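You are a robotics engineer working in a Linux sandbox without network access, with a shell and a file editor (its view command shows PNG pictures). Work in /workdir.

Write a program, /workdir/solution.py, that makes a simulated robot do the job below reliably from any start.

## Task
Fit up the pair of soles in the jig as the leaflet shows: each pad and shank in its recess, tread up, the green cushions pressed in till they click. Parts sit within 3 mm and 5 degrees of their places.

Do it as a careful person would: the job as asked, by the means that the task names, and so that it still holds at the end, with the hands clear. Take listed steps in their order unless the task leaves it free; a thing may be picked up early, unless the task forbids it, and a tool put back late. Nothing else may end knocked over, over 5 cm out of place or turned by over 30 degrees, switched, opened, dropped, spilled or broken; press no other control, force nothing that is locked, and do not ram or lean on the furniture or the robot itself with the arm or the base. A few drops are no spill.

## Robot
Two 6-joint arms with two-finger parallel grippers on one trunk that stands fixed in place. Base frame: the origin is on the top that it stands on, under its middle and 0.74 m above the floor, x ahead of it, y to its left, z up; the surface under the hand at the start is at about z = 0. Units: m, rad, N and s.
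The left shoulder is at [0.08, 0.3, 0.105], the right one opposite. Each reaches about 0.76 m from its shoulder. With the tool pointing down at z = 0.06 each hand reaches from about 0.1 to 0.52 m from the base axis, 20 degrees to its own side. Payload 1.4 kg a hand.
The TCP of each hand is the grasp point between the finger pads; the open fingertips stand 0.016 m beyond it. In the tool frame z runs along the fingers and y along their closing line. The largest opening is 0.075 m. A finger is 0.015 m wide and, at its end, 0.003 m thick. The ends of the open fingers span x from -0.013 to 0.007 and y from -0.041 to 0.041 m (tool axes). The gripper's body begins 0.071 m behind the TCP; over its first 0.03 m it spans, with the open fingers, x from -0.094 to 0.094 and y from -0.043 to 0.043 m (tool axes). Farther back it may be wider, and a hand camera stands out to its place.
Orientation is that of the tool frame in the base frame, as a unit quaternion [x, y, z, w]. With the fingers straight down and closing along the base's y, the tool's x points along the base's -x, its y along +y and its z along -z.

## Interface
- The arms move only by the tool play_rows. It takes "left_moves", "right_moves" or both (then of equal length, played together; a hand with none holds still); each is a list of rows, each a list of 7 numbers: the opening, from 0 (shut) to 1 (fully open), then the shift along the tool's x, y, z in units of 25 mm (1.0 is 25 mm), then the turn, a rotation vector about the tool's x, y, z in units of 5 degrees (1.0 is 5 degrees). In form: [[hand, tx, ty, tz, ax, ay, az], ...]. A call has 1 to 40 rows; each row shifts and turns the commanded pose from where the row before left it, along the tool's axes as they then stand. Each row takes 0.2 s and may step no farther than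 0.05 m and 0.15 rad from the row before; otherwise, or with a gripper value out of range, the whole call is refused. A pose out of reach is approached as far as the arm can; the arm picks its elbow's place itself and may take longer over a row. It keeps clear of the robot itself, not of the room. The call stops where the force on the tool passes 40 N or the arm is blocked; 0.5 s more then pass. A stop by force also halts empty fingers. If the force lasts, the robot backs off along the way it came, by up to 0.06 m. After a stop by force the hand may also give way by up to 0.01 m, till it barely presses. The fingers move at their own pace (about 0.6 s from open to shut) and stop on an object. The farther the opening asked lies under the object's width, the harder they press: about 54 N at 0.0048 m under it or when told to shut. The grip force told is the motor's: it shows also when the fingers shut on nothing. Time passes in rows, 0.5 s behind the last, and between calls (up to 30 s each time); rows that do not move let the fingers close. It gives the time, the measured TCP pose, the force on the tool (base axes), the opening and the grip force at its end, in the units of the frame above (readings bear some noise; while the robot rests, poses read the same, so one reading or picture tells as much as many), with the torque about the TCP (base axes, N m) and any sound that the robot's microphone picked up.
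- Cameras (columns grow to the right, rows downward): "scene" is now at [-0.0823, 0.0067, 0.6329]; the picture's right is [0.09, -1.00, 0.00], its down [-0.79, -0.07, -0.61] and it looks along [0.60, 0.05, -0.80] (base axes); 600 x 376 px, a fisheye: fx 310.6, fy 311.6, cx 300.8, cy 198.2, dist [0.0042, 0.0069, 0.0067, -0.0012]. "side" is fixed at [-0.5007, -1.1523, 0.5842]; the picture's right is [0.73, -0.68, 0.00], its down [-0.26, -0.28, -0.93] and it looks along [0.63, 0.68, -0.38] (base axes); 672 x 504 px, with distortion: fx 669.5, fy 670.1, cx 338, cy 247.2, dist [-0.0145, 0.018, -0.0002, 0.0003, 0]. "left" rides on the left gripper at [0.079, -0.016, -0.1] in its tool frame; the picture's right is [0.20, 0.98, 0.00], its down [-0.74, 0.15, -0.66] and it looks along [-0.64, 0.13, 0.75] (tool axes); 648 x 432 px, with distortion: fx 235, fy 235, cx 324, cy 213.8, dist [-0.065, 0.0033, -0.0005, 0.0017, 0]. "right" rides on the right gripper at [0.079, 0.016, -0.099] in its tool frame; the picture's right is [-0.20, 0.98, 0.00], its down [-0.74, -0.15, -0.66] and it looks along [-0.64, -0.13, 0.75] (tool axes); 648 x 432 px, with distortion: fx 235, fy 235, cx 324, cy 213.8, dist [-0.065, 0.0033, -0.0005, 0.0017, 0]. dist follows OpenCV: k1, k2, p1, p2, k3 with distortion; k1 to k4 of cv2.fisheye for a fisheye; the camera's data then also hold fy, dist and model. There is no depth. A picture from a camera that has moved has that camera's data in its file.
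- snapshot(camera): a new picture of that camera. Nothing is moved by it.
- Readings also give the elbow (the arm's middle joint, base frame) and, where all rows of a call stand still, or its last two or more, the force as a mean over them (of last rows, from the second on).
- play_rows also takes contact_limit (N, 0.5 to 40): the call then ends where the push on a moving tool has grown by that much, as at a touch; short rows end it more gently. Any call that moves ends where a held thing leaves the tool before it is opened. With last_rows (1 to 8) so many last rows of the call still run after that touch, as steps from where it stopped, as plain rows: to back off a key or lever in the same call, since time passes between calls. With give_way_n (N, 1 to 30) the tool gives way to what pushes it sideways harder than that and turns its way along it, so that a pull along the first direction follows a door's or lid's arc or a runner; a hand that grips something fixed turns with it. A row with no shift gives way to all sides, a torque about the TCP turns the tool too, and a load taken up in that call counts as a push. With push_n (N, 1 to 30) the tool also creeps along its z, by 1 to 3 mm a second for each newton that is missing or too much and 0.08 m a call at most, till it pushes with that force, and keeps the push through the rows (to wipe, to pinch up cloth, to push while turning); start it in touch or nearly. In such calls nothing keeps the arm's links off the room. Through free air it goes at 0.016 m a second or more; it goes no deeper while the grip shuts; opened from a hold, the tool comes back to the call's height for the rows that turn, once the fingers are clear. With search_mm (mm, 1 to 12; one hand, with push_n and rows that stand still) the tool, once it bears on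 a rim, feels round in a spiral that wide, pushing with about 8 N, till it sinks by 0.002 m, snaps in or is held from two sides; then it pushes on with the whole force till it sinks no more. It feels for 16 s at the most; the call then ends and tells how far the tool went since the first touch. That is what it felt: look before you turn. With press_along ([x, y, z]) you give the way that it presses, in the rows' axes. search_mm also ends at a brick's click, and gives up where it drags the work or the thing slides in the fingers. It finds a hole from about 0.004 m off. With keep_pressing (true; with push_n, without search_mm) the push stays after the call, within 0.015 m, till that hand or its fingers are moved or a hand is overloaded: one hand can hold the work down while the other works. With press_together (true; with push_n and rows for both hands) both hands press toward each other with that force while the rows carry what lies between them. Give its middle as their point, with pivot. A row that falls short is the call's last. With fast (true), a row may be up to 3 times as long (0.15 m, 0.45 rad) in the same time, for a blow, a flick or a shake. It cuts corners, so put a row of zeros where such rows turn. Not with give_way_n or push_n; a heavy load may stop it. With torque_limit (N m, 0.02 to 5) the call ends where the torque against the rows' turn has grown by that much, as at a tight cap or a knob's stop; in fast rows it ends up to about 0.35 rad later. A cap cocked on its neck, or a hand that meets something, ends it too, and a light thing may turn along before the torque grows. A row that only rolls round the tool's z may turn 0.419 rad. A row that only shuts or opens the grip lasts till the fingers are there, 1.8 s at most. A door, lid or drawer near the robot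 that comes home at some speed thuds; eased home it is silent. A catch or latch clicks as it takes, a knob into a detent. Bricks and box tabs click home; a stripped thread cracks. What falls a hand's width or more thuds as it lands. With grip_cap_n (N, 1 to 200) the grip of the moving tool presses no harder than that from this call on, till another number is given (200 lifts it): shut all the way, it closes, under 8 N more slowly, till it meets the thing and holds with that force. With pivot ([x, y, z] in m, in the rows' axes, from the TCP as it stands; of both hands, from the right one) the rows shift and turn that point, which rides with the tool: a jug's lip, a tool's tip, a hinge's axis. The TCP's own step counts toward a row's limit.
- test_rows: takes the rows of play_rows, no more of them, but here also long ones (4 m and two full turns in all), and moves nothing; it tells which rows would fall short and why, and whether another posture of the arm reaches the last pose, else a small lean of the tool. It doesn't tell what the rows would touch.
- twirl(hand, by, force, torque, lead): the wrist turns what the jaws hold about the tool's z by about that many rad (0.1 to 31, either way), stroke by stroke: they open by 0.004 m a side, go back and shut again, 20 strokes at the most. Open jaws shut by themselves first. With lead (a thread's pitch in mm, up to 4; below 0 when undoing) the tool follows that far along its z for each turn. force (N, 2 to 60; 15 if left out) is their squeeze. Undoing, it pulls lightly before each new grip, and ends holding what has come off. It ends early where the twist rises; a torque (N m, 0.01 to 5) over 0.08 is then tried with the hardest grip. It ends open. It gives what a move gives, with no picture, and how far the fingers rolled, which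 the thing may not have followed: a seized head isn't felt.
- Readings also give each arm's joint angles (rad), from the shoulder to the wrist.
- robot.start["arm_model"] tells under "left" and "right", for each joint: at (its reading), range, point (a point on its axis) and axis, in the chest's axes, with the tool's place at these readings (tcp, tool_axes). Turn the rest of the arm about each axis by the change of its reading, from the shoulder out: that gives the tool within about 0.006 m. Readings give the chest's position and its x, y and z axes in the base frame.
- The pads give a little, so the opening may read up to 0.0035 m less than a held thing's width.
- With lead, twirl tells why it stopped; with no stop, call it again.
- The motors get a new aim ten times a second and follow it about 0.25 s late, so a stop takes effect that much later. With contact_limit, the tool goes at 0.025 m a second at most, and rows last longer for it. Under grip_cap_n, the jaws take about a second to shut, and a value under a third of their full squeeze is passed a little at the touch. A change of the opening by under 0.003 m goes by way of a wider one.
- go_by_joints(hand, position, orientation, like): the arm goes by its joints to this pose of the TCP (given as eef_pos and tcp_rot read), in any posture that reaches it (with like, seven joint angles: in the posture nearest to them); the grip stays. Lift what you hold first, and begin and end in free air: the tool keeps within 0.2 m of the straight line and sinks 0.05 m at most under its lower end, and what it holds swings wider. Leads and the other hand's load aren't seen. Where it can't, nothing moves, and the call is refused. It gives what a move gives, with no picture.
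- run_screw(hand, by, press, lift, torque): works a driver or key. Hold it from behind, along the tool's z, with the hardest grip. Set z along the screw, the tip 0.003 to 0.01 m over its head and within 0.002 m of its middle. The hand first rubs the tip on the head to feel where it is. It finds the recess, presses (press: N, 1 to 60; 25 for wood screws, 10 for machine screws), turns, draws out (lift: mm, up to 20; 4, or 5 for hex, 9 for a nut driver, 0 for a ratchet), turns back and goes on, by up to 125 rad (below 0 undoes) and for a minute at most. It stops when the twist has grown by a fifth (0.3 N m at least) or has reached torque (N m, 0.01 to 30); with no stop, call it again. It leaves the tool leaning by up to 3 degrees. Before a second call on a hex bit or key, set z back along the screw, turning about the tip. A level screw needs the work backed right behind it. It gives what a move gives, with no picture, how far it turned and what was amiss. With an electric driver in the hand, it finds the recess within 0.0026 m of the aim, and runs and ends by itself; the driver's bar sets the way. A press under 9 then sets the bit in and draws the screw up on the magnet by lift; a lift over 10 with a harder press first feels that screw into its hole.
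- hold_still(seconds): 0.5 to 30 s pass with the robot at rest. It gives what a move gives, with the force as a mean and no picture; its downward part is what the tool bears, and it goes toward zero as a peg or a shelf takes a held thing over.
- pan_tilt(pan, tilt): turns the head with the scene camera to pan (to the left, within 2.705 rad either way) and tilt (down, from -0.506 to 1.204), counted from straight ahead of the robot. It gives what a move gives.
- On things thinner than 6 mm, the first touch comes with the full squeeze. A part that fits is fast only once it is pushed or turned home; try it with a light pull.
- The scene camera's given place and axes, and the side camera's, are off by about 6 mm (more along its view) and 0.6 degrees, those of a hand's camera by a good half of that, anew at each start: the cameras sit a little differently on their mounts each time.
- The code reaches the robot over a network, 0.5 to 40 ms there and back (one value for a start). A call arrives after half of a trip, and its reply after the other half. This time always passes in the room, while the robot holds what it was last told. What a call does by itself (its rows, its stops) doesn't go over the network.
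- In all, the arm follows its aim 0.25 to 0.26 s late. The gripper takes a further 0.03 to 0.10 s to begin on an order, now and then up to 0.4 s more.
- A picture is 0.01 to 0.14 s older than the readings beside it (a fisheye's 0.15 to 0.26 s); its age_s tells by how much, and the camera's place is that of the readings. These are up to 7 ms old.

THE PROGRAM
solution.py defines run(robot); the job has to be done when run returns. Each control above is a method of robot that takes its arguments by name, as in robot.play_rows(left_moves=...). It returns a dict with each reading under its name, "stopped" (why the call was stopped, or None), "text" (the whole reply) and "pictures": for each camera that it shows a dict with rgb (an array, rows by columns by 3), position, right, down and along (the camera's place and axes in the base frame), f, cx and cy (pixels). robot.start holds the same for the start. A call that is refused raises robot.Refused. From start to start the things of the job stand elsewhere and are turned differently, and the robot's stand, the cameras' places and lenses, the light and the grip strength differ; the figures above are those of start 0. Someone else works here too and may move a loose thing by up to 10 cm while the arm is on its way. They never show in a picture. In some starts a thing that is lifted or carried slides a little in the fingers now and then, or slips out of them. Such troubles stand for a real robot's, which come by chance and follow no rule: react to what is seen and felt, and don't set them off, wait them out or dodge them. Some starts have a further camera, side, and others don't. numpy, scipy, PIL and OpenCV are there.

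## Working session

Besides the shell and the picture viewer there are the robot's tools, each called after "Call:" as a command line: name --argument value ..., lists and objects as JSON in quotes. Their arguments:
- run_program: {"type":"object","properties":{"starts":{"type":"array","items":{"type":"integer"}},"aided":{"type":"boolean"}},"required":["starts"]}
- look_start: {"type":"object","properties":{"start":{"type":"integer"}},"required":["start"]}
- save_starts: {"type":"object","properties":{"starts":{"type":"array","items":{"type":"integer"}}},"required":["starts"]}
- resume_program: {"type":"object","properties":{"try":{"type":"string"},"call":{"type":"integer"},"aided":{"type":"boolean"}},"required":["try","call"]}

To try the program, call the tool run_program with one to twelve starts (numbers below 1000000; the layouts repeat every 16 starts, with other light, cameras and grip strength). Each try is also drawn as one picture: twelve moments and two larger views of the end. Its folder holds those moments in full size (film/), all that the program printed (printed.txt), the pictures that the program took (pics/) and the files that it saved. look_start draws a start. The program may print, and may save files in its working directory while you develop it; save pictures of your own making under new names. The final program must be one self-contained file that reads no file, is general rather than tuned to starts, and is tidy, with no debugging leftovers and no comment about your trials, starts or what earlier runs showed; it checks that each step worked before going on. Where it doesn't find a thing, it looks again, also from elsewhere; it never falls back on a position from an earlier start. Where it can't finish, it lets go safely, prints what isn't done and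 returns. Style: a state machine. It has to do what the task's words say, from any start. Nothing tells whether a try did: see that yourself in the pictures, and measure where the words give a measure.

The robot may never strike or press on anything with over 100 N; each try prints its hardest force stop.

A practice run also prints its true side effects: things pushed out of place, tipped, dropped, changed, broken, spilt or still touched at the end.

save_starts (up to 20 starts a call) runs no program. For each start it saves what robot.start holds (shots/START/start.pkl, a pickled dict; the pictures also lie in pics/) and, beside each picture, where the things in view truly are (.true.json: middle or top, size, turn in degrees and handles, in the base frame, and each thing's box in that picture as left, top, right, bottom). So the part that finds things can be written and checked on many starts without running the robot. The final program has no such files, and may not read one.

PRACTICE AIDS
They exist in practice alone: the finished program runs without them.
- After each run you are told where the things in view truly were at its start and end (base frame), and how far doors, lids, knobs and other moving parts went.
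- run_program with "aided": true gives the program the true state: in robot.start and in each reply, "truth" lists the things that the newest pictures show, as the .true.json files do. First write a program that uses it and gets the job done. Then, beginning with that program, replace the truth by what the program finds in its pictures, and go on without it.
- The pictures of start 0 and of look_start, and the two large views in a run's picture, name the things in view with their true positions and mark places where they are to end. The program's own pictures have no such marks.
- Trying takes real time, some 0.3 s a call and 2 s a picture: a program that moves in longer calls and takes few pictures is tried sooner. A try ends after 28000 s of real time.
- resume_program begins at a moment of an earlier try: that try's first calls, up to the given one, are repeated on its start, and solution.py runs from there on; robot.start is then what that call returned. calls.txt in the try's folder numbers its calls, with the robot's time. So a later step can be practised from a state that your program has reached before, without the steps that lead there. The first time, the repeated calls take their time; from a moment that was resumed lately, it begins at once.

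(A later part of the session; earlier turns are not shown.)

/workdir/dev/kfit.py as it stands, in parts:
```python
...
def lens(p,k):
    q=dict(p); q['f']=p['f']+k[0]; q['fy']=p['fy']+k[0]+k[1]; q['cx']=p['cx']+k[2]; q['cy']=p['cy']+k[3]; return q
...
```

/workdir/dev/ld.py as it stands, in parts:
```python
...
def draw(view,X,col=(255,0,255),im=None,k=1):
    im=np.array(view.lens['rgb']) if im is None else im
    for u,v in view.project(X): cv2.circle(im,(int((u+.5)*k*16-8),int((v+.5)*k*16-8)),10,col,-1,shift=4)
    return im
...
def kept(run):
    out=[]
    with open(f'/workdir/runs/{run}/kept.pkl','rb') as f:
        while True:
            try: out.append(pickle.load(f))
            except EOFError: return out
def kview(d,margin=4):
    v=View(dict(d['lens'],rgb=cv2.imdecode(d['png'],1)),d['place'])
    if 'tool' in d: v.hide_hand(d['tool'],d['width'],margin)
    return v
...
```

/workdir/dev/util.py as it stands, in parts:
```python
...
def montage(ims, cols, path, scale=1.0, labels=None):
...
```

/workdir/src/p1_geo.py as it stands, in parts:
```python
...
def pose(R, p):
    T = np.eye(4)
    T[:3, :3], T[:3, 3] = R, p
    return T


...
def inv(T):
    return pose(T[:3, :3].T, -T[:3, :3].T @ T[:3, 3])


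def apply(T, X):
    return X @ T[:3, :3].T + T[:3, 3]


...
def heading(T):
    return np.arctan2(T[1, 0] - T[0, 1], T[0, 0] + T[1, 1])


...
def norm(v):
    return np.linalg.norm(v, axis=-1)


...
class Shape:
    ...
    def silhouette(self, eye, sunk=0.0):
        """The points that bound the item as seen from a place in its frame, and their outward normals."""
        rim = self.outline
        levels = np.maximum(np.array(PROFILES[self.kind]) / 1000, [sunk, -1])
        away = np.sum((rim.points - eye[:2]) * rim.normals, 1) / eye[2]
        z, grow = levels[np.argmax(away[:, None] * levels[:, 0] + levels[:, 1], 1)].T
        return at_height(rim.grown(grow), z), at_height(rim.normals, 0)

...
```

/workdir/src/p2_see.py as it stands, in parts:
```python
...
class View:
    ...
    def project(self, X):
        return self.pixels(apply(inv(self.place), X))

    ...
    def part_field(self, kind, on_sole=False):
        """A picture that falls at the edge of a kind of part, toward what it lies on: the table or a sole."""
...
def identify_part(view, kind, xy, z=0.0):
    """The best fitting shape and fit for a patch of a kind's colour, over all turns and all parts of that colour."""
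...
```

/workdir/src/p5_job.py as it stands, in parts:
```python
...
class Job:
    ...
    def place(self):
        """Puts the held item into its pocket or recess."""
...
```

```bash
cd /workdir; sed -n 1,290p src/p5_job.py
```

```text
# ----------------------------------------------------------------------------------------------------- the job

TABLE = Grid((-0.01, -0.95), (0.76, 0.85), 0.003)
NEARLY_ON_PLANE = (0.005, 0.005, 0.001, 0.002, 0.002, 0.02)
SOLE_TOP = POCKET_FLOOR + MIDSOLE_HEIGHT
STAGES = (("midsole",), ("shank",), ("cushion",), ("heel pad", "inner pad", "outer pad", "toe pad"))
# Offsets in mm by which open fingers rock a midsole until it drops into its pocket.
ROCKING = [(0, 0), (3.5, 0), (0, 0), (-3.5, 0), (0, 0), (0, 5), (0, 10), (3, 9), (-3, 9), (0, 5), (0, 0), (0, -5),
           (0, -10), (3, -9), (-3, -9), (0, -5), (0, 0), (3.5, 0), (0, 0), (-3.5, 0), (0, 0)]
MOST_SETBACKS, MOST_SURVEYS, MOST_STEPS = 25, 12, 500


class Job:
    """The state machine. Each state is a method that returns the name of the next one."""

    def __init__(self, robot):
        self.robot, self.room = robot, Room()
        self.arms = {hand: Arm(robot, hand, self.room) for hand in SIDE}
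        self.arm = self.arms["left"]
        self.calibrated, self.head_seat = False, None
        self.loose, self.seated, self.inspected = [], {}, False
        self.thing = self.grasp = self.target = self.held = None
        self.setbacks = self.surveys = self.vain_surveys = 0

    def run(self, state="locate"):
        for _ in range(MOST_STEPS):
            if state == "finish":
                break
            checkpoint(self, state)  #DEV
            try:
                state = getattr(self, state)()
            except (Setback, self.robot.Refused) as trouble:
                print(f"{state}: {trouble}")
                log("SETBACK", state, trouble)  #DEV
                self.setbacks += 1
                state = "recover" if self.setbacks < MOST_SETBACKS else "finish"
        self.finish()

    # What is known.

    def open_seats(self, kinds):
        return [SHAPES[kind, mirror] for kind in kinds for mirror in (1, -1) if (kind, mirror) not in self.seated]

    def place_of(self, shape):
        base = self.room.jig if shape.kind == "midsole" else self.place_of(SHAPES["midsole", shape.mirror])
        return base @ shape.seat

    def relief(self):
        """The relief of all things but the one in work."""
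        return Relief(self.room, self.arms, [t for t in self.loose + list(self.seated.values()) if t is not self.thing])

    def lying_at(self, xy, yaw):
        """The pose of a part that lies on whatever stands there."""
        soles = [thing for thing in self.seated.values() if thing.kind == "midsole"]
        relief = Relief(self.room, self.arms, soles)
        return flat(*xy, max(0.0, relief.heights[relief.cells(xy)] - 0.002), yaw)

    def holding(self):
        return self.held is not None and self.arm.width > self.grasp.width - 0.01

    # Looking.

    def use(self, arm):
        """Makes an arm the working one, with the other out of its way."""
        for other in self.arms.values():
            if other is not arm and other.q[0] * SIDE[other.hand] < REST_YAW - 0.1:
                other.rest()
        self.arm = arm

    def head_view(self, pan):
        self.robot.pan_tilt(pan=float(pan), tilt=0.98)
        self.robot.hold_still(seconds=0.5)
        view = View(self.robot.snapshot(camera="scene")["pictures"]["scene"])
        if self.head_seat is not None:
            view.place = view.place @ self.head_seat
        keep(None, view)  #DEV
        return view

    def hide_arms(self, view):
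        cube = 0.035 * np.array(list(itertools.product((-1, 1), repeat=3)))
        for arm in self.arms.values():
            foot = apply(arm.foot(), BASE[arm.hand]) * [1, 1, 0]
            joints = np.vstack([foot + 0.035 * UP, apply(arm.foot(), np.array(links(arm.hand, arm.q)[:4]))])
            for a, b in zip(joints, joints[1:]):
                view.hide(np.vstack([a + cube, b + cube]), 2)
            view.hide(arm.points(arm.tool), 4)
            view.hide(foot + at_height(box(BASE_PLATE_HALF), 0.01), 1)

    def hand_view(self, point, distance, skip=0):
        """A hand camera's view of a point, from the best place after so many others."""
        options = viewpoints(self.arms, point, distance)
        if not options:
            raise Setback("no hand camera can get a view of the place")
        arm, q = options[skip % len(options)]
        self.use(arm)
        arm.opening = 1.0
        arm.travel(q)
        return arm.look()

    def take_stock(self, view, grid):
        """Strikes out the things that a view shows to be gone, and lists those that are new in it."""
        table, (low, high) = view.likeness(["table"]), grid.xy[[0, -1], [0, -1]]
        for thing in [t for t in self.loose if np.all((low < t.xy) & (t.xy < high))]:
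            uv = view.project(at_height(0.6 * thing.xy + 0.4 * thing.footprint(), thing.top[2] - 0.003))
            if view.shows(uv).all() and np.mean(sample(table, uv) > 0) > 0.8:
                log("   gone", thing.kind, thing.xy)  #DEV
                self.loose.remove(thing)
        for shape in self.open_seats(["midsole"]):
            if all(thing.shape is not shape for thing in self.loose):
                score, T = spot_midsole(view, shape.mirror)
                log("   midsole", round(score, 2), T[:2, 3])  #DEV
                if score > 0.55 and all(norm(T[:2, 3] - t.xy) > 0.05 for t in self.seated.values()):
                    self.loose.append(Thing("midsole", T, shape))
        relief = Relief(self.room, self.arms, [thing for thing in self.loose if thing.kind == "midsole"])
        for kind, xy in spot_parts(view, grid):
            if relief.space(np.array([[*xy, 0]])) > 0.008 and all(norm(xy - t.xy) > 0.025 for t in self.loose):
                log("   new", kind, xy)  #DEV
                self.loose.append(Thing(kind, flat(*xy)))

    def refit(self, view, thing, reaches):
        if thing.kind == "midsole":
            return fit_midsole(view, thing.shape.mirror, thing.pose, (12,) + reaches, IN_SPACE)
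        field = view.part_field(thing.kind, not thing.on_table and self.held is None)
        return fit_part(view, thing.shape, thing.pose, reaches, ON_PLANE, field)

    def matches(self, view, thing):
        """Shapes and fits of what looks like a thing in a view, the likeliest first."""
        if thing.shape is not None:
            yield thing.shape, self.refit(view, thing, (8, 6, 4, 2, 2))
        if thing.kind == "midsole":
            for other in self.seated.values():
                view.hide(apply(other.pose, other.shape.hull()), 2)
            for z in (0.0, JIG_TOP):
                T = spot_midsole(view, thing.shape.mirror, z)[1]
                yield thing.shape, fit_midsole(view, thing.shape.mirror, T, (12, 8, 6, 4, 2, 2), IN_SPACE)
            return
        if not thing.on_table:
            yield identify_part(view, thing.kind, thing.xy, thing.pose[2, 3])
        others = [t.xy for t in self.loose if t is not thing]
        spots = [xy for kind, xy in spot_parts(view, Grid(thing.xy - 0.16, thing.xy + 0.16, 0.0015))
                 if lookalikes(kind) == lookalikes(thing.kind)
                 and all(norm(xy - other) > min(0.025, norm(xy - thing.xy)) for other in others)]
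        for xy in sorted(spots, key=lambda xy: norm(xy - thing.xy))[:3]:
            yield identify_part(view, thing.kind, xy)

    def recognise(self, view, thing):
        """Finds a thing near where it is thought to lie, and notes its shape and pose; tells whether it was there."""
        for shape, fit in self.matches(view, thing):
            log("   match", shape.name, round(fit.support, 2), round(fit.seen, 2), fit.pose[:3, 3], np.degrees(heading(fit.pose)).round(1), (gap(thing.pose, fit.pose) * 1e3).round(1))  #DEV
            if fit.support > 0.65 and fit.seen > 0.4:
                if thing.shape is None or shape.kind != thing.kind or shape.kind in HANDED:
                    thing.kind, thing.shape = shape.kind, shape
                thing.pose = fit.pose
                return True
        return False

    def sight_place(self, view, shape, T, near):
        """Where a view shows an item's place to be, leaving out the item itself at pose T; None if it doesn't show."""
        view.hide(apply(T, shape.hull()), 4)
        for other in self.seated.values():
            if other.kind != "midsole" or shape.kind == "midsole":
                view.hide(apply(other.pose, other.shape.hull()), 3)
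        base = near @ inv(shape.seat)
        if shape.kind == "midsole":
            fit = Fit(view, view.rgb[..., 0], base, pocket_edges(), (6, 4, 2, 2), NEARLY_ON_PLANE, 4)
        else:
            empty = [kind for kind in PARTS if (kind, shape.mirror) not in self.seated]
            fit = fit_midsole(view, shape.mirror, base, (7, 4, 2, 2), NEARLY_ON_PLANE, empty)
        log("   place", round(fit.support, 2), round(fit.seen, 2), (gap(near, fit.pose @ shape.seat) * 1e3).round(1))  #DEV
        return fit.pose @ shape.seat if fit.support > 0.55 and fit.seen > 0.12 else None

    def sits(self, view, thing):
        """Tells whether a view shows an item lying in its place."""
        shape, hidden = thing.shape, view.hidden.copy()
        place = self.sight_place(view, shape, thing.pose, thing.pose)
        view.hidden = hidden
        if shape.kind == "midsole":
            fit = self.refit(view, thing, (8, 5, 3, 2, 2))
            miss = np.abs(gap(thing.pose if place is None else place, fit.pose))
            log("   sits", round(fit.support, 2), round(fit.seen, 2), (miss * 1e3).round(1))  #DEV
            return fit.support > 0.6 and bool(np.all(miss < [0.004, 0.004, 0.003, 0.015, 0.035, 0.03]))
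        stray, seen = (np.inf, 0.0) if place is None else misfit(view, shape, place)
        log("   sits", shape.name, round(stray * 1e3, 1), round(seen, 2), tru(thing.kind, thing.xy))  #DEV
        return stray < 0.0033 and seen > 0.6

    def confirm(self, thing, view):
        """Checks a placed item in a view and, if in doubt, in two more; lists it as loose again if it is not in place."""
        if self.sits(view, thing) or any(self.sits(self.hand_view(thing.top, look_distance(thing), k), thing) for k in (0, 1)):
            return True
        print(f"the {thing.shape.name} does not sit in its place")
        del self.seated[thing.kind, thing.shape.mirror]
        thing.pose = raised(thing.pose, 0.002)
        self.loose.append(thing)
        return False

    # Handling.

    def come_above(self, tool):
        arm = self.arm
        above = arm.reach(tool)
        arm.travel(arm.lifted(above, TRAVEL_HEIGHT))
        arm.follow(arm.leg(arm.q, above, 0.0))

    def carry_to(self, T):
        self.come_above(T @ inv(self.held))
        if not self.holding():
            raise Setback(f"the {self.thing.kind} is no longer in the fingers")

    def let_go(self, extra):
        arm = self.arm
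        arm.grip(arm.width + extra)
        arm.load, self.held = np.zeros((0, 3)), None
        arm.glide(hover(arm.tool, 0.03))

    def rock_in(self):
        """Lowers the held midsole onto its pocket, loosens the grip and rocks it until it drops in."""
        arm = self.arm

        def at(height, x=0.0, y=0.0):
            return arm.reach(self.target @ flat(x, y, height) @ inv(self.held))

        arm.follow([at(JIG_TOP - POCKET_FLOOR + above) for above in (0.008, 0.004, 0.001, -0.002)])
        arm.grip(arm.width + 0.003)
        arm.follow([at(0.003, x / 1000, y / 1000) for x, y in ROCKING for _ in range(2)])

    def lead_in(self, lead):
        """Dips the held part's corner into its recess, pushes that against the wall and lays the part down."""
        arm, shape = self.arm, self.thing.shape
        ahead, corner = self.target[:3, :3] @ rz(lead)[:, 0], shape.corner(lead)

        def tool(tilt, forward, height, twist=0.0):
            return self.target @ shape.leaning(lead, tilt * LEAN, forward, height, twist) @ inv(self.held)

        def pushing(T, push, press):
            return arm.pushing(T, push * ahead - press * UP)

        arm.follow([arm.reach(tool(tilt, -BACK_OFF, 0.017)) for tilt in (0.25, 0.5, 0.75, 0.9, 1, 1)]
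                   + [arm.reach(tool(1, -BACK_OFF, height)) for height in (0.015, 0.013, 0.011, 0.009)])
        poised = tool(1, -BACK_OFF, 0.009)
        if norm((apply(arm.tool @ self.held, corner) - apply(poised @ self.held, corner))[:2]) > 0.002:
            arm.settle(poised, across=0.0015, height=0.0025, turn=0.015, tries=3)
        arm.follow([arm.reach(tool(1, -BACK_OFF, height)) for height in (0.007, 0.005, 0.003, 0.001, 0)]
                   + [pushing(tool(1, -BACK_OFF, 0), 0, press) for press in (0.7, 1.5)])
        landing = 1.5 * RECESS_DEPTH / np.ptp(shape.outline.points @ rz(lead)[:2, 0]) / LEAN
        arm.follow([pushing(tool(1, k * 0.0005 - (1 - k) * BACK_OFF, 0), 2.5 * k, 1.5) for k in (0.25, 0.5, 0.75, 1, 1)]
                   + [pushing(tool(tilt, 0.0005, 0), 2.5, 2) for tilt in np.linspace(1, landing, 7)])
        arm.follow([pushing(tool(landing * (1 - k), 0.0005, 0, WIGGLE * np.sin(6 * np.pi * k)), 2.2, 3)
                    for k in np.linspace(0, 1, 25)[1:]] + 2 * [pushing(tool(0, 0, 0), 0, 3)])

    def aim_again(self):
        """Looks at the held item's place and corrects the target; gives the item's offset from it, or None."""
        T = self.arm.tool @ self.held
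        place = self.sight_place(self.arm.look(), self.thing.shape, T, self.target)
        if place is None:
            return None
        self.target = place
        return gap(place, T)

    # The states.

    def locate(self):
        """Finds the jig and the leaflet with the head camera."""
        for arm in self.arms.values():
            arm.rest()
        for pan in (0.0, -0.3, 0.3):
            view = self.head_view(pan)
            score, self.room.jig = spot_jig(view, Grid((0.1, -0.6), (0.64, 0.6), 0.006))
            self.room.leaflet = spot_leaflet(view, self.room.jig)
            log("jig", score, self.room.jig[:2, 3], self.room.leaflet is not None)  #DEV
            if score > 0.3 and self.room.leaflet is not None:
                return "calibrate"
        raise Setback("the jig and its leaflet were not seen")

    def calibrate(self):
        """Learns both arms' errors on the jig, and then the head camera's."""
        seen_at, calibration = self.room.jig, Calibration(self.arms, self.room)
        for arm in self.arms.values():
            self.use(arm)
            if not calibration.calibrate(arm):
                raise Setback(f"the {arm.hand} hand's camera did not find the jig")
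            arm.park()
        view = self.head_view(0.0)
        fit = Fit(view, view.rgb[..., 0], seen_at, pocket_edges(), (4, 3, 2, 2), (0.01, 0.01, 0.006, 0.003, 0.003, 0.03), 4)
        self.head_seat = inv(view.place) @ self.room.jig @ inv(fit.pose) @ view.place
        log("head", fit.support, (gap(np.eye(4), self.head_seat) * 1e3).round(1))  #DEV
        self.room.leaflet = self.room.jig @ inv(fit.pose) @ self.room.leaflet
        self.calibrated = True
        return "choose"

    def choose(self):
```

```bash
cd /workdir; sed -n 290,560p src/p5_job.py; cat dev/ld.py
```

```text
    def choose(self):
        """Takes up the nearest item of the first stage that is not yet done."""
        if not self.calibrated:
            return "locate"
        for thing in self.seated.values():
            if thing.kind == "cushion" and not thing.clicked and thing.presses < 3:
                self.thing = thing
                return "press"
        kinds = next(([seat.kind for seat in self.open_seats(stage)] for stage in STAGES if self.open_seats(stage)), None)
        if kinds is None:
            return "finish" if self.inspected else "inspect"
        things = ([t for t in self.loose if t.kind in kinds]
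                  or [t for t in self.loose if t.shape is None and lookalikes(t.kind) in map(lookalikes, kinds)])
        if not things:
            return "survey" if self.surveys < MOST_SURVEYS and self.vain_surveys < 4 else "finish"
        self.thing = min(things, key=lambda t: norm(t.xy - self.arm.tool[:2, 3]) + t.on_table)
        return "find"

    def survey(self):
        """Looks for loose things with the head camera and, where that was in vain, with the hand cameras."""
        self.surveys, self.vain_surveys = self.surveys + 1, self.vain_surveys + 1
        if self.vain_surveys % 2:
            for arm in self.arms.values():
                if arm.q[0] * SIDE[arm.hand] < 2.1:
                    arm.park()
            for pan in (0.0, 0.55, -0.55):
                view = self.head_view(pan)
                self.hide_arms(view)
                self.take_stock(view, TABLE)
            return "choose"
        known = len(self.loose)
        for x, y in itertools.product((0.13, 0.36, 0.58), (-0.5, -0.24, 0.24, 0.5)):
            point = np.array([x, self.room.jig[1, 3] + y, 0])
            self.take_stock(self.hand_view(point, 0.27, self.vain_surveys // 4), Grid(point[:2] - 0.2, point[:2] + 0.2, 0.002))
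            if len(self.loose) > known:
                break
        return "choose"

    def find(self):
        """Takes a close look at the chosen item and at what lies around it."""
        thing, kind = self.thing, self.thing.kind
        for attempt, farther in enumerate((1, 1.4, 1)):
            view = self.hand_view(thing.top, farther * look_distance(thing), attempt)
            found = self.recognise(view, thing)
            if found:
                break
        if not found or not self.open_seats([thing.kind]):
            self.loose.remove(thing)
            return "choose"
        self.take_stock(view, Grid(thing.xy - 0.13, thing.xy + 0.13, 0.002))
        for other in self.loose:
            if other.shape is None and norm(other.xy - thing.xy) < 0.1:
                self.recognise(view, other)
        return "plan" if thing.kind == kind and thing in self.loose else "choose"

    def plan(self):
        """Settles which sole the item is for, how to grip it and where to take it."""
        thing = self.thing
        if thing.kind not in HANDED:
            thing.shape = min(self.open_seats([thing.kind]), key=lambda shape: norm(self.place_of(shape)[:2, 3] - thing.xy))
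        if (thing.kind, thing.shape.mirror) in self.seated:
            self.loose.remove(thing)
            raise Setback(f"the place of the {thing.shape.name} is taken")
        place, plan = self.place_of(thing.shape), (None, None)
        for turn in np.radians([0, 45, -45, 90]) if thing.kind == "cushion" else [None]:
            if turn is not None:
                thing.pose = flat(*thing.pose[:3, 3], heading(place) + turn)
            plan = plan_move(self.arms, thing, place, self.relief())
            if plan[0] is not None:
                break
        self.grasp, self.target = plan
        log("plan", thing.shape.name, self.grasp and (self.grasp.arm.hand, np.degrees(self.grasp.tilt).round(), self.target is place, self.target[:2, 3]))  #DEV
        return "fetch" if self.grasp is None else "pick"

    def still_there(self):
        """Looks at the item from just above it; gives the state to go on with if it has been moved."""
        thing, expected, shape = self.thing, self.thing.pose, self.thing.shape
        if not self.recognise(self.arm.look(), thing) or thing.shape is not shape:
            return "find"
        if thing.kind == "cushion":
            thing.pose = flat(*thing.pose[:3, 3], heading(expected))
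        moved = gap(expected, thing.pose)
        return "find" if norm(moved[:3]) > 0.012 or norm(moved[3:]) > 0.12 else None

    def fetch(self):
        """Drags an item that cannot be gripped where it lies, with the shut fingertips on its top."""
        thing = self.thing
        arm, tool, shift = plan_drag(self.arms, thing, self.relief())
        log("drag", arm.hand, shift, arm.solve(tool))  #DEV
        self.use(arm)
        arm.opening, planned = 0.0, thing.xy
        self.come_above(hover(tool, 0.035))
        if self.still_there():
            return "find"
        tool = flat(*(thing.xy - planned)) @ tool
        arm.follow(arm.line(hover(tool, 0.012)) + [arm.reach(hover(tool, d)) for d in (0.007, 0.003, 0)]
                   + [arm.pushing(tool, -press * UP) for press in (1.5, 3, 4)])
        way = np.linspace(0, 1, int(norm(shift) / 0.006))
        arm.follow([arm.pushing(flat(*(k * shift)) @ tool, 2 * shift / norm(shift) - 4 * UP) for k in way])
        log("   dragged", (gap(flat(*shift) @ tool, arm.tool) * 1e3).round(1), tru(thing.kind, thing.xy))  #DEV
        tool = flat(*shift) @ tool
        arm.follow([arm.reach(hover(tool, d)) for d in (0, 0.01, 0.02, 0.035)])
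        thing.pose = flat(*shift) @ thing.pose
        return "find"

    def pick(self):
        """Grips the item, lifts it and sees how it sits in the fingers."""
        thing, grasp, arm = self.thing, self.grasp, self.grasp.arm
        self.use(arm)
        arm.opening = grasp.opening / FULL_OPENING
        self.come_above(hover(thing.pose @ grasp.tool, 0.035))
        if self.still_there():
            return "find"
        tool, to_place = thing.pose @ grasp.tool, self.target[2, 3] > 0.005
        tolerance = 0.0013 if to_place and thing.kind != "midsole" else 0.0022
        arm.follow(arm.line(hover(tool, 0.015)) + [arm.reach(hover(tool, d)) for d in (0.008, 0.003, 0.001)])
        for attempt in range(4):
            if attempt:
                arm.grip(arm.width + 0.008)
            arm.settle(tool, across=0.0025, height=0.7 * tolerance, turn=0.02, tries=4)
            arm.grip(0.0)
            log("   width %.1f of %.1f" % (arm.width * 1e3, grasp.width * 1e3), (gap(tool, arm.tool) * 1e3).round(1))  #DEV
            if abs(arm.width - grasp.width + 0.0015) > 0.005:
                arm.grip(grasp.opening)
                raise Setback(f"the fingers missed the {thing.kind}")
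            if abs(arm.tool[2, 3] - tool[2, 3]) < tolerance:
                break
        self.held = inv(arm.tool) @ thing.pose
        arm.load, thing.moves = apply(self.held, thing.shape.hull()), thing.moves + 1
        arm.glide(hover(arm.tool, 0.03))
        self.see_held()
        return "place" if to_place else "set_down"

    def see_held(self):
        arm, thing = self.arm, self.thing
        thing.pose = arm.tool @ self.held
        fit = self.refit(arm.look(), thing, (7, 5, 3, 2, 2))
        log("   held", round(fit.support, 2), round(fit.seen, 2), (gap(thing.pose, fit.pose) * 1e3).round(1), tru(thing.kind, thing.xy), thing.pose[2, 3])  #DEV
        if fit.support > 0.5:
            self.held = inv(arm.tool) @ fit.pose
            arm.load = apply(self.held, thing.shape.hull())

    def set_aside(self):
        """Chooses a free spot on the table for the held item."""
        arm, xy = self.arm, self.arm.tool[:2, 3]
        places = self.relief().free_places(self.thing.shape, xy, xy)
        costs = ((awkwardness(arm, T @ inv(self.held), arm.width + 0.016), T) for T in places)
        options = list(itertools.islice((option for option in costs if np.isfinite(option[0])), 60))
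        if not options:
            raise Setback(f"there is no room to put the {self.thing.kind} down")
        self.target = min(options, key=lambda option: option[0])[1]
        return "set_down"

    def set_down(self):
        """Puts the held item on the table, to be gripped anew."""
        arm, thing = self.arm, self.thing
        self.carry_to(raised(self.target, 0.02))
        arm.glide(raised(self.target, -0.002) @ inv(self.held), 0.008)
        T = arm.tool @ self.held
        thing.pose = flat(*T[:2, 3], 0, heading(T))
        self.let_go(0.016)
        return "find"

    def place(self):
        """Puts the held item into its pocket or recess."""
        arm, thing, shape = self.arm, self.thing, self.thing.shape
        self.carry_to(raised(self.target, 0.02))
        clicks = arm.clicks
        if shape.kind == "midsole":
            self.see_held()
            self.aim_again()
            self.rock_in()
        else:
            leads = [lead for _, lead in rank_leads(arm, shape, self.held, arm.width, self.target)]
            for lead in (3 * leads[:2])[:3]:
                if self.aim_again() is None:
                    raise Setback(f"the recess of the {shape.name} was not seen")
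                self.lead_in(lead)
                miss = self.aim_again()
                log("TRIAL", shape.name, round(np.degrees(lead)), None if miss is None else (miss * 1e3).round(1), tru(thing.kind, self.target[:2, 3]))  #DEV
                if arm.clicks > clicks or miss is not None and miss[2] < 0.0021 and norm(miss[:2]) < 0.0025:
                    break
                arm.glide(raised(self.target, 0.018) @ inv(self.held), 0.005)
            else:
                raise Setback(f"the {shape.name} did not go into its recess")
        self.let_go(0.008)
        thing.clicked, thing.presses = shape.kind == "cushion" and arm.clicks > clicks, 0
        self.loose.remove(thing)
        thing.pose, self.seated[shape.kind, shape.mirror] = self.place_of(shape), thing
        self.vain_surveys, self.inspected = 0, False
        return "check"

    def check(self):
        """Sees whether the item just let go lies in its place."""
        if not self.thing.clicked:
            self.confirm(self.thing, self.arm.look())
        return "choose"

    def press(self):
        """Presses a cushion with the shut fingertips, harder and harder, until it clicks."""
        thing = self.thing
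        thing.presses += 1
        arm = min(self.arms.values(), key=lambda arm: norm(thing.xy - BASE[arm.hand][:2]) - 0.1 * (arm is self.arm))
        self.use(arm)
        arm.opening = 0.0
        tool = fingertips_on(arm, thing.top, 0.19)
        self.come_above(hover(tool, 0.035))
        place = self.sight_place(arm.look(), thing.shape, thing.pose, thing.pose)
        if place is not None:
            tool = flat(*(place[:3, 3] - thing.pose[:3, 3])) @ tool
        arm.follow(arm.line(hover(tool, 0.012)) + [arm.reach(hover(tool, d)) for d in (0.008, 0.005, 0.004)])
        arm.settle(hover(tool, 0.004), across=0.002, height=0.002, turn=0.05, tries=2)
        clicks = arm.clicks
        for force in (5, 10, 16, 23, 30):
            reply = arm.follow([arm.pushing(tool, -(force - less) * UP) for less in (4, 2, 0, 0)])
            log("   press", force, reply[arm.hand + "_ft_force"], (gap(tool, arm.tool) * 1e3).round(1), tru(thing.kind, thing.xy))  #DEV
            thing.clicked = arm.clicks > clicks
            if thing.clicked:
                break
        arm.follow([arm.pushing(tool, -force * k * UP) for k in (0.7, 0.4, 0.15, 0)]
                   + [arm.reach(hover(tool, d)) for d in (0.005, 0.015, 0.03)])
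        return "choose" if thing.clicked else "check"

    def inspect(self):
        """Goes over all parts once more, since later work may have upset them."""
        view = None
        for thing in sorted(self.seated.values(), key=lambda t: (t.shape.mirror, t.xy[0])):
            if thing.kind not in ("midsole", "cushion") and (view is None or not self.sits(view, thing)):
                view = self.hand_view(thing.top + [0.03, 0, 0], 0.22)
                if not self.confirm(thing, view):
                    return "choose"
        self.inspected = True
        return "choose"

    def recover(self):
        """Gets the hand clear after a setback, and keeps track of what it held."""
        arm = self.arm
        if self.held is not None and not self.holding():
            T = arm.tool @ self.held
            self.thing.pose = self.lying_at(T[:2, 3], heading(T))
            arm.load, self.held = np.zeros((0, 3)), None
        arm.follow(arm.leg(arm.q, arm.lifted(arm.q, TRAVEL_HEIGHT), 0.0))
        return "set_aside" if self.held is not None else "choose"

    def finish(self):
        """Puts down what is still held, takes the hands clear and tells what is not done."""
        steps = [self.set_aside, self.set_down] if self.holding() else []
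        for action in steps + [self.arm.rest] + [arm.rest for arm in self.arms.values() if arm is not self.arm]:
            try:
                action()
            except (Setback, self.robot.Refused) as trouble:
                print(f"finish: {trouble}")
        undone = [f"{shape.name} not in place" for shape in self.open_seats(KINDS)]
        undone += [f"{t.shape.name} not clicked in" for t in self.seated.values() if t.kind == "cushion" and not t.clicked]
        print("not done: " + ", ".join(undone) if undone else "both soles are fitted up")
        log("END", undone)  #DEV


def look_distance(thing):
    return 0.27 if thing.kind == "midsole" else 0.19


def run(robot):
    Job(robot).run()
import glob,pickle,sys,time
from util import *
for _f in sorted(glob.glob('/workdir/src/p[0-9]*.py')): exec(compile(open(_f).read(),_f,'exec'),globals())
from lay import truth
def draw(view,X,col=(255,0,255),im=None,k=1):
    im=np.array(view.lens['rgb']) if im is None else im
    for u,v in view.project(X): cv2.circle(im,(int((u+.5)*k*16-8),int((v+.5)*k*16-8)),10,col,-1,shift=4)
    return im
def tpose(t): return flat(t['centre'][0],t['centre'][1],t['foot_top_z'][0],np.radians(t['yaw']))
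exec(open('/workdir/src/d0_head.py').read()); keep=lambda *a:None
def kept(run):
    out=[]
    with open(f'/workdir/runs/{run}/kept.pkl','rb') as f:
        while True:
            try: out.append(pickle.load(f))
            except EOFError: return out
def kview(d,margin=4):
    v=View(dict(d['lens'],rgb=cv2.imdecode(d['png'],1)),d['place'])
    if 'tool' in d: v.hide_hand(d['tool'],d['width'],margin)
    return v
log=lambda *a:print(*a)

def moves(run):
    out=[]
    with open(glob.glob(f'/workdir/runs/{run}*/moves.pkl')[0],'rb') as f:
        while True:
            try: out.append(pickle.load(f))
            except EOFError: return out
def ck(run,call):
    import glob
    return restore(None,glob.glob(f'/workdir/runs/{run}*')[0].split('/')[-1],call)
```

```bash
cd /workdir; ls runs | tail -8; cat dev/sh.py dev/w4.py dev/setup.py dev/t_plan.py dev/lay.py; grep -n "inner pad" runs/022_start0/log.txt | head -40
```

```text
018_start5
019_start5
020_start5
021_start5
022_start0
022_start12
022_start2
022_start3
from ld import *
import glob
run=glob.glob(f'/workdir/runs/{sys.argv[1]}*')[0].split('/')[-1]
K=kept(run); idx=[int(a) for a in sys.argv[2:]]
montage([kview(K[k]).lens['rgb'] for k in idx],2 if len(idx)<=4 else 3,'/workdir/v/a.png',1.2 if len(idx)<=4 else 0.9,labels=idx)
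from ld import *
K=kept('015_start5')
def crop(v,X,pts=None,half=55,k=4,im=None):
    c=v.project(X).mean(0).astype(int); im=np.array(v.lens['rgb']) if im is None else im
    if im.ndim==2: im=cv2.cvtColor(np.uint8(np.clip(im*127+128,0,255)),cv2.COLOR_GRAY2RGB)
    big=cv2.resize(im,None,fx=k,fy=k,interpolation=cv2.INTER_CUBIC)
    if pts is not None: big=draw(v,pts,im=big,k=k)
    return big[max(0,(c[1]-40)*k):(c[1]+40)*k,max(0,(c[0]-half)*k):(c[0]+half)*k]
if __name__=='__main__':
  ims=[]
  for i in (12,13,14):
    v=kview(K[i]); sh,fit=identify_part(v,'shank',np.array([0.285,0.267])); print(fit.support,fit.pose[:3,3],np.degrees(heading(fit.pose)))
    X=apply(fit.pose,sh.silhouette(apply(inv(fit.pose),v.place[:3,3]))[0])
    ims+=[crop(v,X),crop(v,X,X),crop(v,X,X,im=v.part_field('shank'))]
  montage(ims,3,'/workdir/v/a.png',1)
from ld import *
NAMES={'heel cushion':'cushion'}
def setup(s):
    st=pickle.load(open(f'../shots/{s}/start.pkl','rb')); T=truth(s)
    class R: start=st
    job=Job(R); view=View(st['pictures']['scene']); job.hide_arms(view)
    lf=[t for t in T if t['name']=='leaflet']
    _,J=spot_jig(view,Grid((0.25,-0.4),(0.5,0.3),0.006)); job.room.jig=flat(0.37,J[1,3],0,-np.pi/2)
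    job.room.leaflet=flat(*lf[0]['centre'][:2],0,np.radians(lf[0]['yaw']))@flat(0,-0.098) if lf else job.room.jig@inv(J)@spot_leaflet(view,J)
    for a in job.arms.values(): a.u=np.array([REST_YAW*SIDE[a.hand],0,1.65,1.3,0,0])
    for t in T:
        n=NAMES.get(t['name'],t['name']); m=-1 if n.startswith('right') else 1; kind=n.replace('left ','').replace('right ','')
        if kind in KINDS: job.loose.append(Thing(kind,flat(*t['centre'][:2],0,np.radians(t['yaw'])),SHAPES[kind,m]))
    return job
from setup import *
import ld
S=[int(a) for a in sys.argv[1:]] or range(16)
NAMES={'heel cushion':'cushion'}
for s in S:
    job=setup(s)
    print(s,'jig',job.room.jig[:2,3],np.degrees(heading(job.room.jig)).round()); out=[]
    ld.log=lambda *a:None; log=ld.log
    for thing in sorted(job.loose,key=lambda t:KINDS.index(t.kind)):
        job.thing=thing; txt=''; t0=time.time(); x0=thing.xy.round(2)
        nv=len(viewpoints(job.arms,thing.top,look_distance(thing)))
        for n in range(5):
            try:
                state=job.plan()
                if state=='fetch':
                    arm,tool,shift=plan_drag(job.arms,thing,job.relief()); thing.pose=flat(*shift)@thing.pose; txt+=' DRAG(%s %.2f t%.2f)'%(arm.hand[0],norm(shift),np.arccos(-tool[2,2])); continue
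            except Setback as e: txt+=' !!!'+str(e); break
            g=job.grasp; txt+=' %s%d'%(g.arm.hand[0],round(np.degrees(g.tilt))); thing.pose=job.target; thing.moves+=1
            if job.target[2,3]>0.005:
                if thing.kind!='midsole': L=rank_leads(g.arm,thing.shape,inv(g.tool),g.width,job.target); txt+=' m%.1f/%d'%(L[0][0]*1e3,len(L))
                break
        job.loose.remove(thing); job.seated[thing.kind,thing.shape.mirror]=thing; thing.pose=job.place_of(thing.shape)
        out.append('%s%s v%d%s %ds'%(thing.kind[:3],x0 if 'DRAG' in txt or '!' in txt else '',nv,txt,time.time()-t0))
    print('   ',' | '.join(out),flush=True)
import json,glob,numpy as np
def truth(s):
    d={}
    for f in glob.glob(f'/workdir/shots/{s}/pics/*.true.json'):
        for t in json.load(open(f))['things']:
            d[json.dumps([t['name'],t['centre']])]=t
    return sorted(d.values(),key=lambda t:t['name'])
if __name__=='__main__':
    for s in range(16):
        T=truth(s); out=[]
        for t in T:
            x,y,_=t['centre']; n=''.join(w[0] for w in t['name'].split())
            if n in('l',) or 'pad' in t['name'] or 'sole' in t['name'] or 'shank' in t['name'] or 'cushion' in t['name']:
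                r=min(np.hypot(x-.06,y-.3),np.hypot(x-.06,y+.3))
                out.append(f"{n}({x:.2f},{y:.2f},{t['yaw']:.0f})"+(f"*{r:.2f}" if (r>0.5 or r<0.17) and n!='l' else ''))
        print(s,len(out),' '.join(out))
116:[ 158.2]    new inner pad [0.2297 0.1263]
117:[ 158.2]    new inner pad [ 0.5856 -0.5063]
327:[ 538.9] CK 276 find inner pad
329:[ 550.1]    match right inner pad 0.52 1.0 [ 0.2264  0.1249 -0.    ] 168.0 [  -3.3   -1.4   -0.     0.     0.  2932.2]
331:[ 554.5]    match right inner pad 0.62 1.0 [0.2273 0.1244 0.    ] 173.7 [  -2.5   -1.9    0.     0.    -0.  3032.2]
333:[ 557.9]    match right inner pad 0.65 1.0 [0.227  0.1248 0.    ] 169.1 [  -2.7   -1.5    0.     0.     0.  2951.6]
334:[ 557.9] CK 284 plan right inner pad
335:[ 557.9] plan right inner pad ('right', np.float64(0.0), True, array([ 0.4276, -0.138 ]))
336:[ 557.9] CK 284 pick right inner pad
338:[ 576.7]    match right inner pad 0.6 1.0 [0.229  0.1249 0.    ] 171.3 [-1.9 -0.5 -0.   0.   0.  38.8]
339:[ 576.7]    match right inner pad 0.6 1.0 [ 0.229   0.1249 -0.    ] 171.4 [-1.9 -0.5 -0.  -0.   0.  39.1]
340:[ 576.7] CK 290 find right inner pad
342:[ 593.6]    match right inner pad 0.55 1.0 [0.2261 0.1262 0.    ] 170.5 [ 1.2 -1.2  0.   0.  -0.  23.3]
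343:[ 593.6]    match right inner pad 0.53 1.0 [0.2266 0.1251 0.    ] 168.0 [  0.5  -0.3   0.   -0.   -0.  -19.9]
345:[ 598.0]    match right inner pad 0.62 1.0 [0.2269 0.1247 0.    ] 170.5 [ 0.1  0.1  0.   0.  -0.  24.7]
346:[ 598.0]    match right inner pad 0.64 1.0 [0.2264 0.1244 0.    ] 173.4 [ 0.6  0.4  0.  -0.  -0.  75.6]
348:[ 601.5]    match right inner pad 0.67 1.0 [0.2273 0.1253 0.    ] 169.6 [-0.1 -0.6  0.   0.  -0.   9.1]
349:[ 601.5] CK 299 plan right inner pad
350:[ 601.5] plan right inner pad ('right', np.float64(0.0), True, array([ 0.4276, -0.138 ]))
351:[ 601.5] CK 299 pick right inner pad
353:[ 619.9]    match right inner pad 0.61 1.0 [0.2288 0.1249 0.    ] 170.4 [-1.6  0.1  0.   0.   0.  14. ]
354:[ 619.9]    match right inner pad 0.6 1.0 [ 0.2287  0.125  -0.    ] 170.5 [-1.5  0.1 -0.  -0.   0.  15. ]
355:[ 619.9] CK 305 find right inner pad
357:[ 636.3]    match right inner pad 0.56 1.0 [0.2263 0.1263 0.    ] 170.1 [ 1.1 -0.8 -0.  -0.  -0.   8. ]
358:[ 636.3]    match right inner pad 0.52 1.0 [ 0.2289  0.1256 -0.    ] -5.5 [   -1.5    -0.6    -0.     -0.     -0.  -3056.9]
360:[ 641.1]    match right inner pad 0.62 1.0 [0.2271 0.1249 0.    ] 170.2 [0.  0.4 0.  0.  0.  9.8]
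361:[ 641.1]    match right inner pad 0.63 1.0 [0.2264 0.1244 0.    ] 173.4 [ 0.7  1.   0.  -0.   0.  66.5]
363:[ 644.8]    match right inner pad 0.66 1.0 [0.2274 0.1245 0.    ] 168.9 [ -0.3   0.7   0.   -0.   -0.  -12.3]
364:[ 644.8] CK 313 plan right inner pad
365:[ 644.8] plan right inner pad ('right', np.float64(0.0), True, array([ 0.4276, -0.138 ]))
366:[ 644.8] CK 313 pick right inner pad
368:[ 663.4]    match right inner pad 0.57 1.0 [0.2294 0.1247 0.    ] 171.5 [-1.9 -0.6  0.   0.  -0.  44.1]
369:[ 663.4]    match right inner pad 0.56 1.0 [0.2294 0.1248 0.    ] 171.5 [-1.9 -0.6 -0.  -0.   0.  45.4]
370:[ 663.4] CK 319 find right inner pad
372:[ 680.2]    match right inner pad 0.52 1.0 [0.2261 0.1259 0.    ] 170.0 [ 1.5 -1.1  0.  -0.   0.  17.8]
373:[ 680.2]    match right inner pad 0.53 1.0 [0.2266 0.1247 0.    ] 167.7 [  0.8  -0.1  -0.   -0.    0.  -21.7]
375:[ 684.6]    match right inner pad 0.62 1.0 [0.2267 0.1247 0.    ] 170.5 [ 0.7 -0.1 -0.   0.  -0.  27. ]
376:[ 684.6]    match right inner pad 0.64 1.0 [0.2263 0.1245 0.    ] 172.9 [ 1.   0.3 -0.  -0.   0.  69.5]
378:[ 688.0]    match right inner pad 0.65 1.0 [0.2274 0.1251 0.    ] 168.7 [ 0.  -0.5  0.   0.   0.  -4.2]
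379:[ 688.0] CK 328 plan right inner pad
```

```bash
cd /workdir/dev; sed -n 325,340p ../runs/022_start0/log.txt | cut -c1-160; cat > w11.py <<'E'
from ld import *
def crop(v,X,pts=None,half=45,k=4,im=None):
    c=v.project(X).mean(0).astype(int); im=np.array(v.lens['rgb']) if im is None else im
    if im.ndim==2: im=cv2.cvtColor(np.uint8(np.clip(im*127+128,0,255)),cv2.COLOR_GRAY2RGB)
    big=cv2.resize(im,None,fx=k,fy=k,interpolation=cv2.INTER_CUBIC)
    if pts is not None: big=draw(v,pts,im=big,k=k)
    return big[max(0,(c[1]-36)*k):(c[1]+36)*k,max(0,(c[0]-half)*k):(c[0]+half)*k]
if __name__=='__main__':
  K=kept(sys.argv[1]); kind=sys.argv[2]; xy=np.array([float(sys.argv[3]),float(sys.argv[4])])
  ims=[]
  for i in map(int,sys.argv[5:]):
    v=kview(K[i]); sh,fit=identify_part(v,kind,xy); print(sh.name,fit.support,fit.pose[:3,3],np.degrees(heading(fit.pose)),[ (t['name'],t['centre'],t['yaw'],t['tilt']) for t in K[i]['truth'] if norm(np.array(t['centre'][:2])-xy)<0.03])
    X=apply(fit.pose,sh.silhouette(apply(inv(fit.pose),v.place[:3,3]))[0])
    ims+=[crop(v,X),crop(v,X,X),crop(v,X,X,im=v.part_field(sh.kind))]
  montage(ims,3,'/workdir/v/a.png',1)
E
grep -n "pic" ../runs/022_start0/log.txt | awk -F: '$1>326 && $1<340' 
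```

```text
[ 538.9] CK 276 check right cushion
[ 538.9] CK 276 choose right cushion
[ 538.9] CK 276 find inner pad
[ 550.1]    pic 75 find
[ 550.1]    match right inner pad 0.52 1.0 [ 0.2264  0.1249 -0.    ] 168.0 [  -3.3   -1.4   -0.     0.     0.  2932.2]
[ 554.5]    pic 76 find
[ 554.5]    match right inner pad 0.62 1.0 [0.2273 0.1244 0.    ] 173.7 [  -2.5   -1.9    0.     0.    -0.  3032.2]
[ 557.9]    pic 77 find
[ 557.9]    match right inner pad 0.65 1.0 [0.227  0.1248 0.    ] 169.1 [  -2.7   -1.5    0.     0.     0.  2951.6]
[ 557.9] CK 284 plan right inner pad
[ 557.9] plan right inner pad ('right', np.float64(0.0), True, array([ 0.4276, -0.138 ]))
[ 557.9] CK 284 pick right inner pad
[ 576.7]    pic 78 pick
[ 576.7]    match right inner pad 0.6 1.0 [0.229  0.1249 0.    ] 171.3 [-1.9 -0.5 -0.   0.   0.  38.8]
[ 576.7]    match right inner pad 0.6 1.0 [ 0.229   0.1249 -0.    ] 171.4 [-1.9 -0.5 -0.  -0.   0.  39.1]
[ 576.7] CK 290 find right inner pad
328:[ 550.1]    pic 75 find
330:[ 554.5]    pic 76 find
332:[ 557.9]    pic 77 find
336:[ 557.9] CK 284 pick right inner pad
337:[ 576.7]    pic 78 pick
```

```bash
cd /workdir/dev; python w11.py 022_start0 "inner pad" 0.228 0.125 75 76 78
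```

```text
right inner pad 0.5484919984388211 [ 0.2265  0.1265 -0.    ] 167.81108072217256 [('right inner pad', [0.228, 0.125, 0.006], 170.0, 0)]
right inner pad 0.6281342386693787 [0.2276 0.1252 0.    ] 168.12415173624328 [('right inner pad', [0.228, 0.125, 0.006], 170.0, 0)]
right inner pad 0.5969412649540975 [ 0.229   0.1249 -0.    ] 171.3640696063574 [('right inner pad', [0.228, 0.125, 0.006], 170.0, 0)]
```

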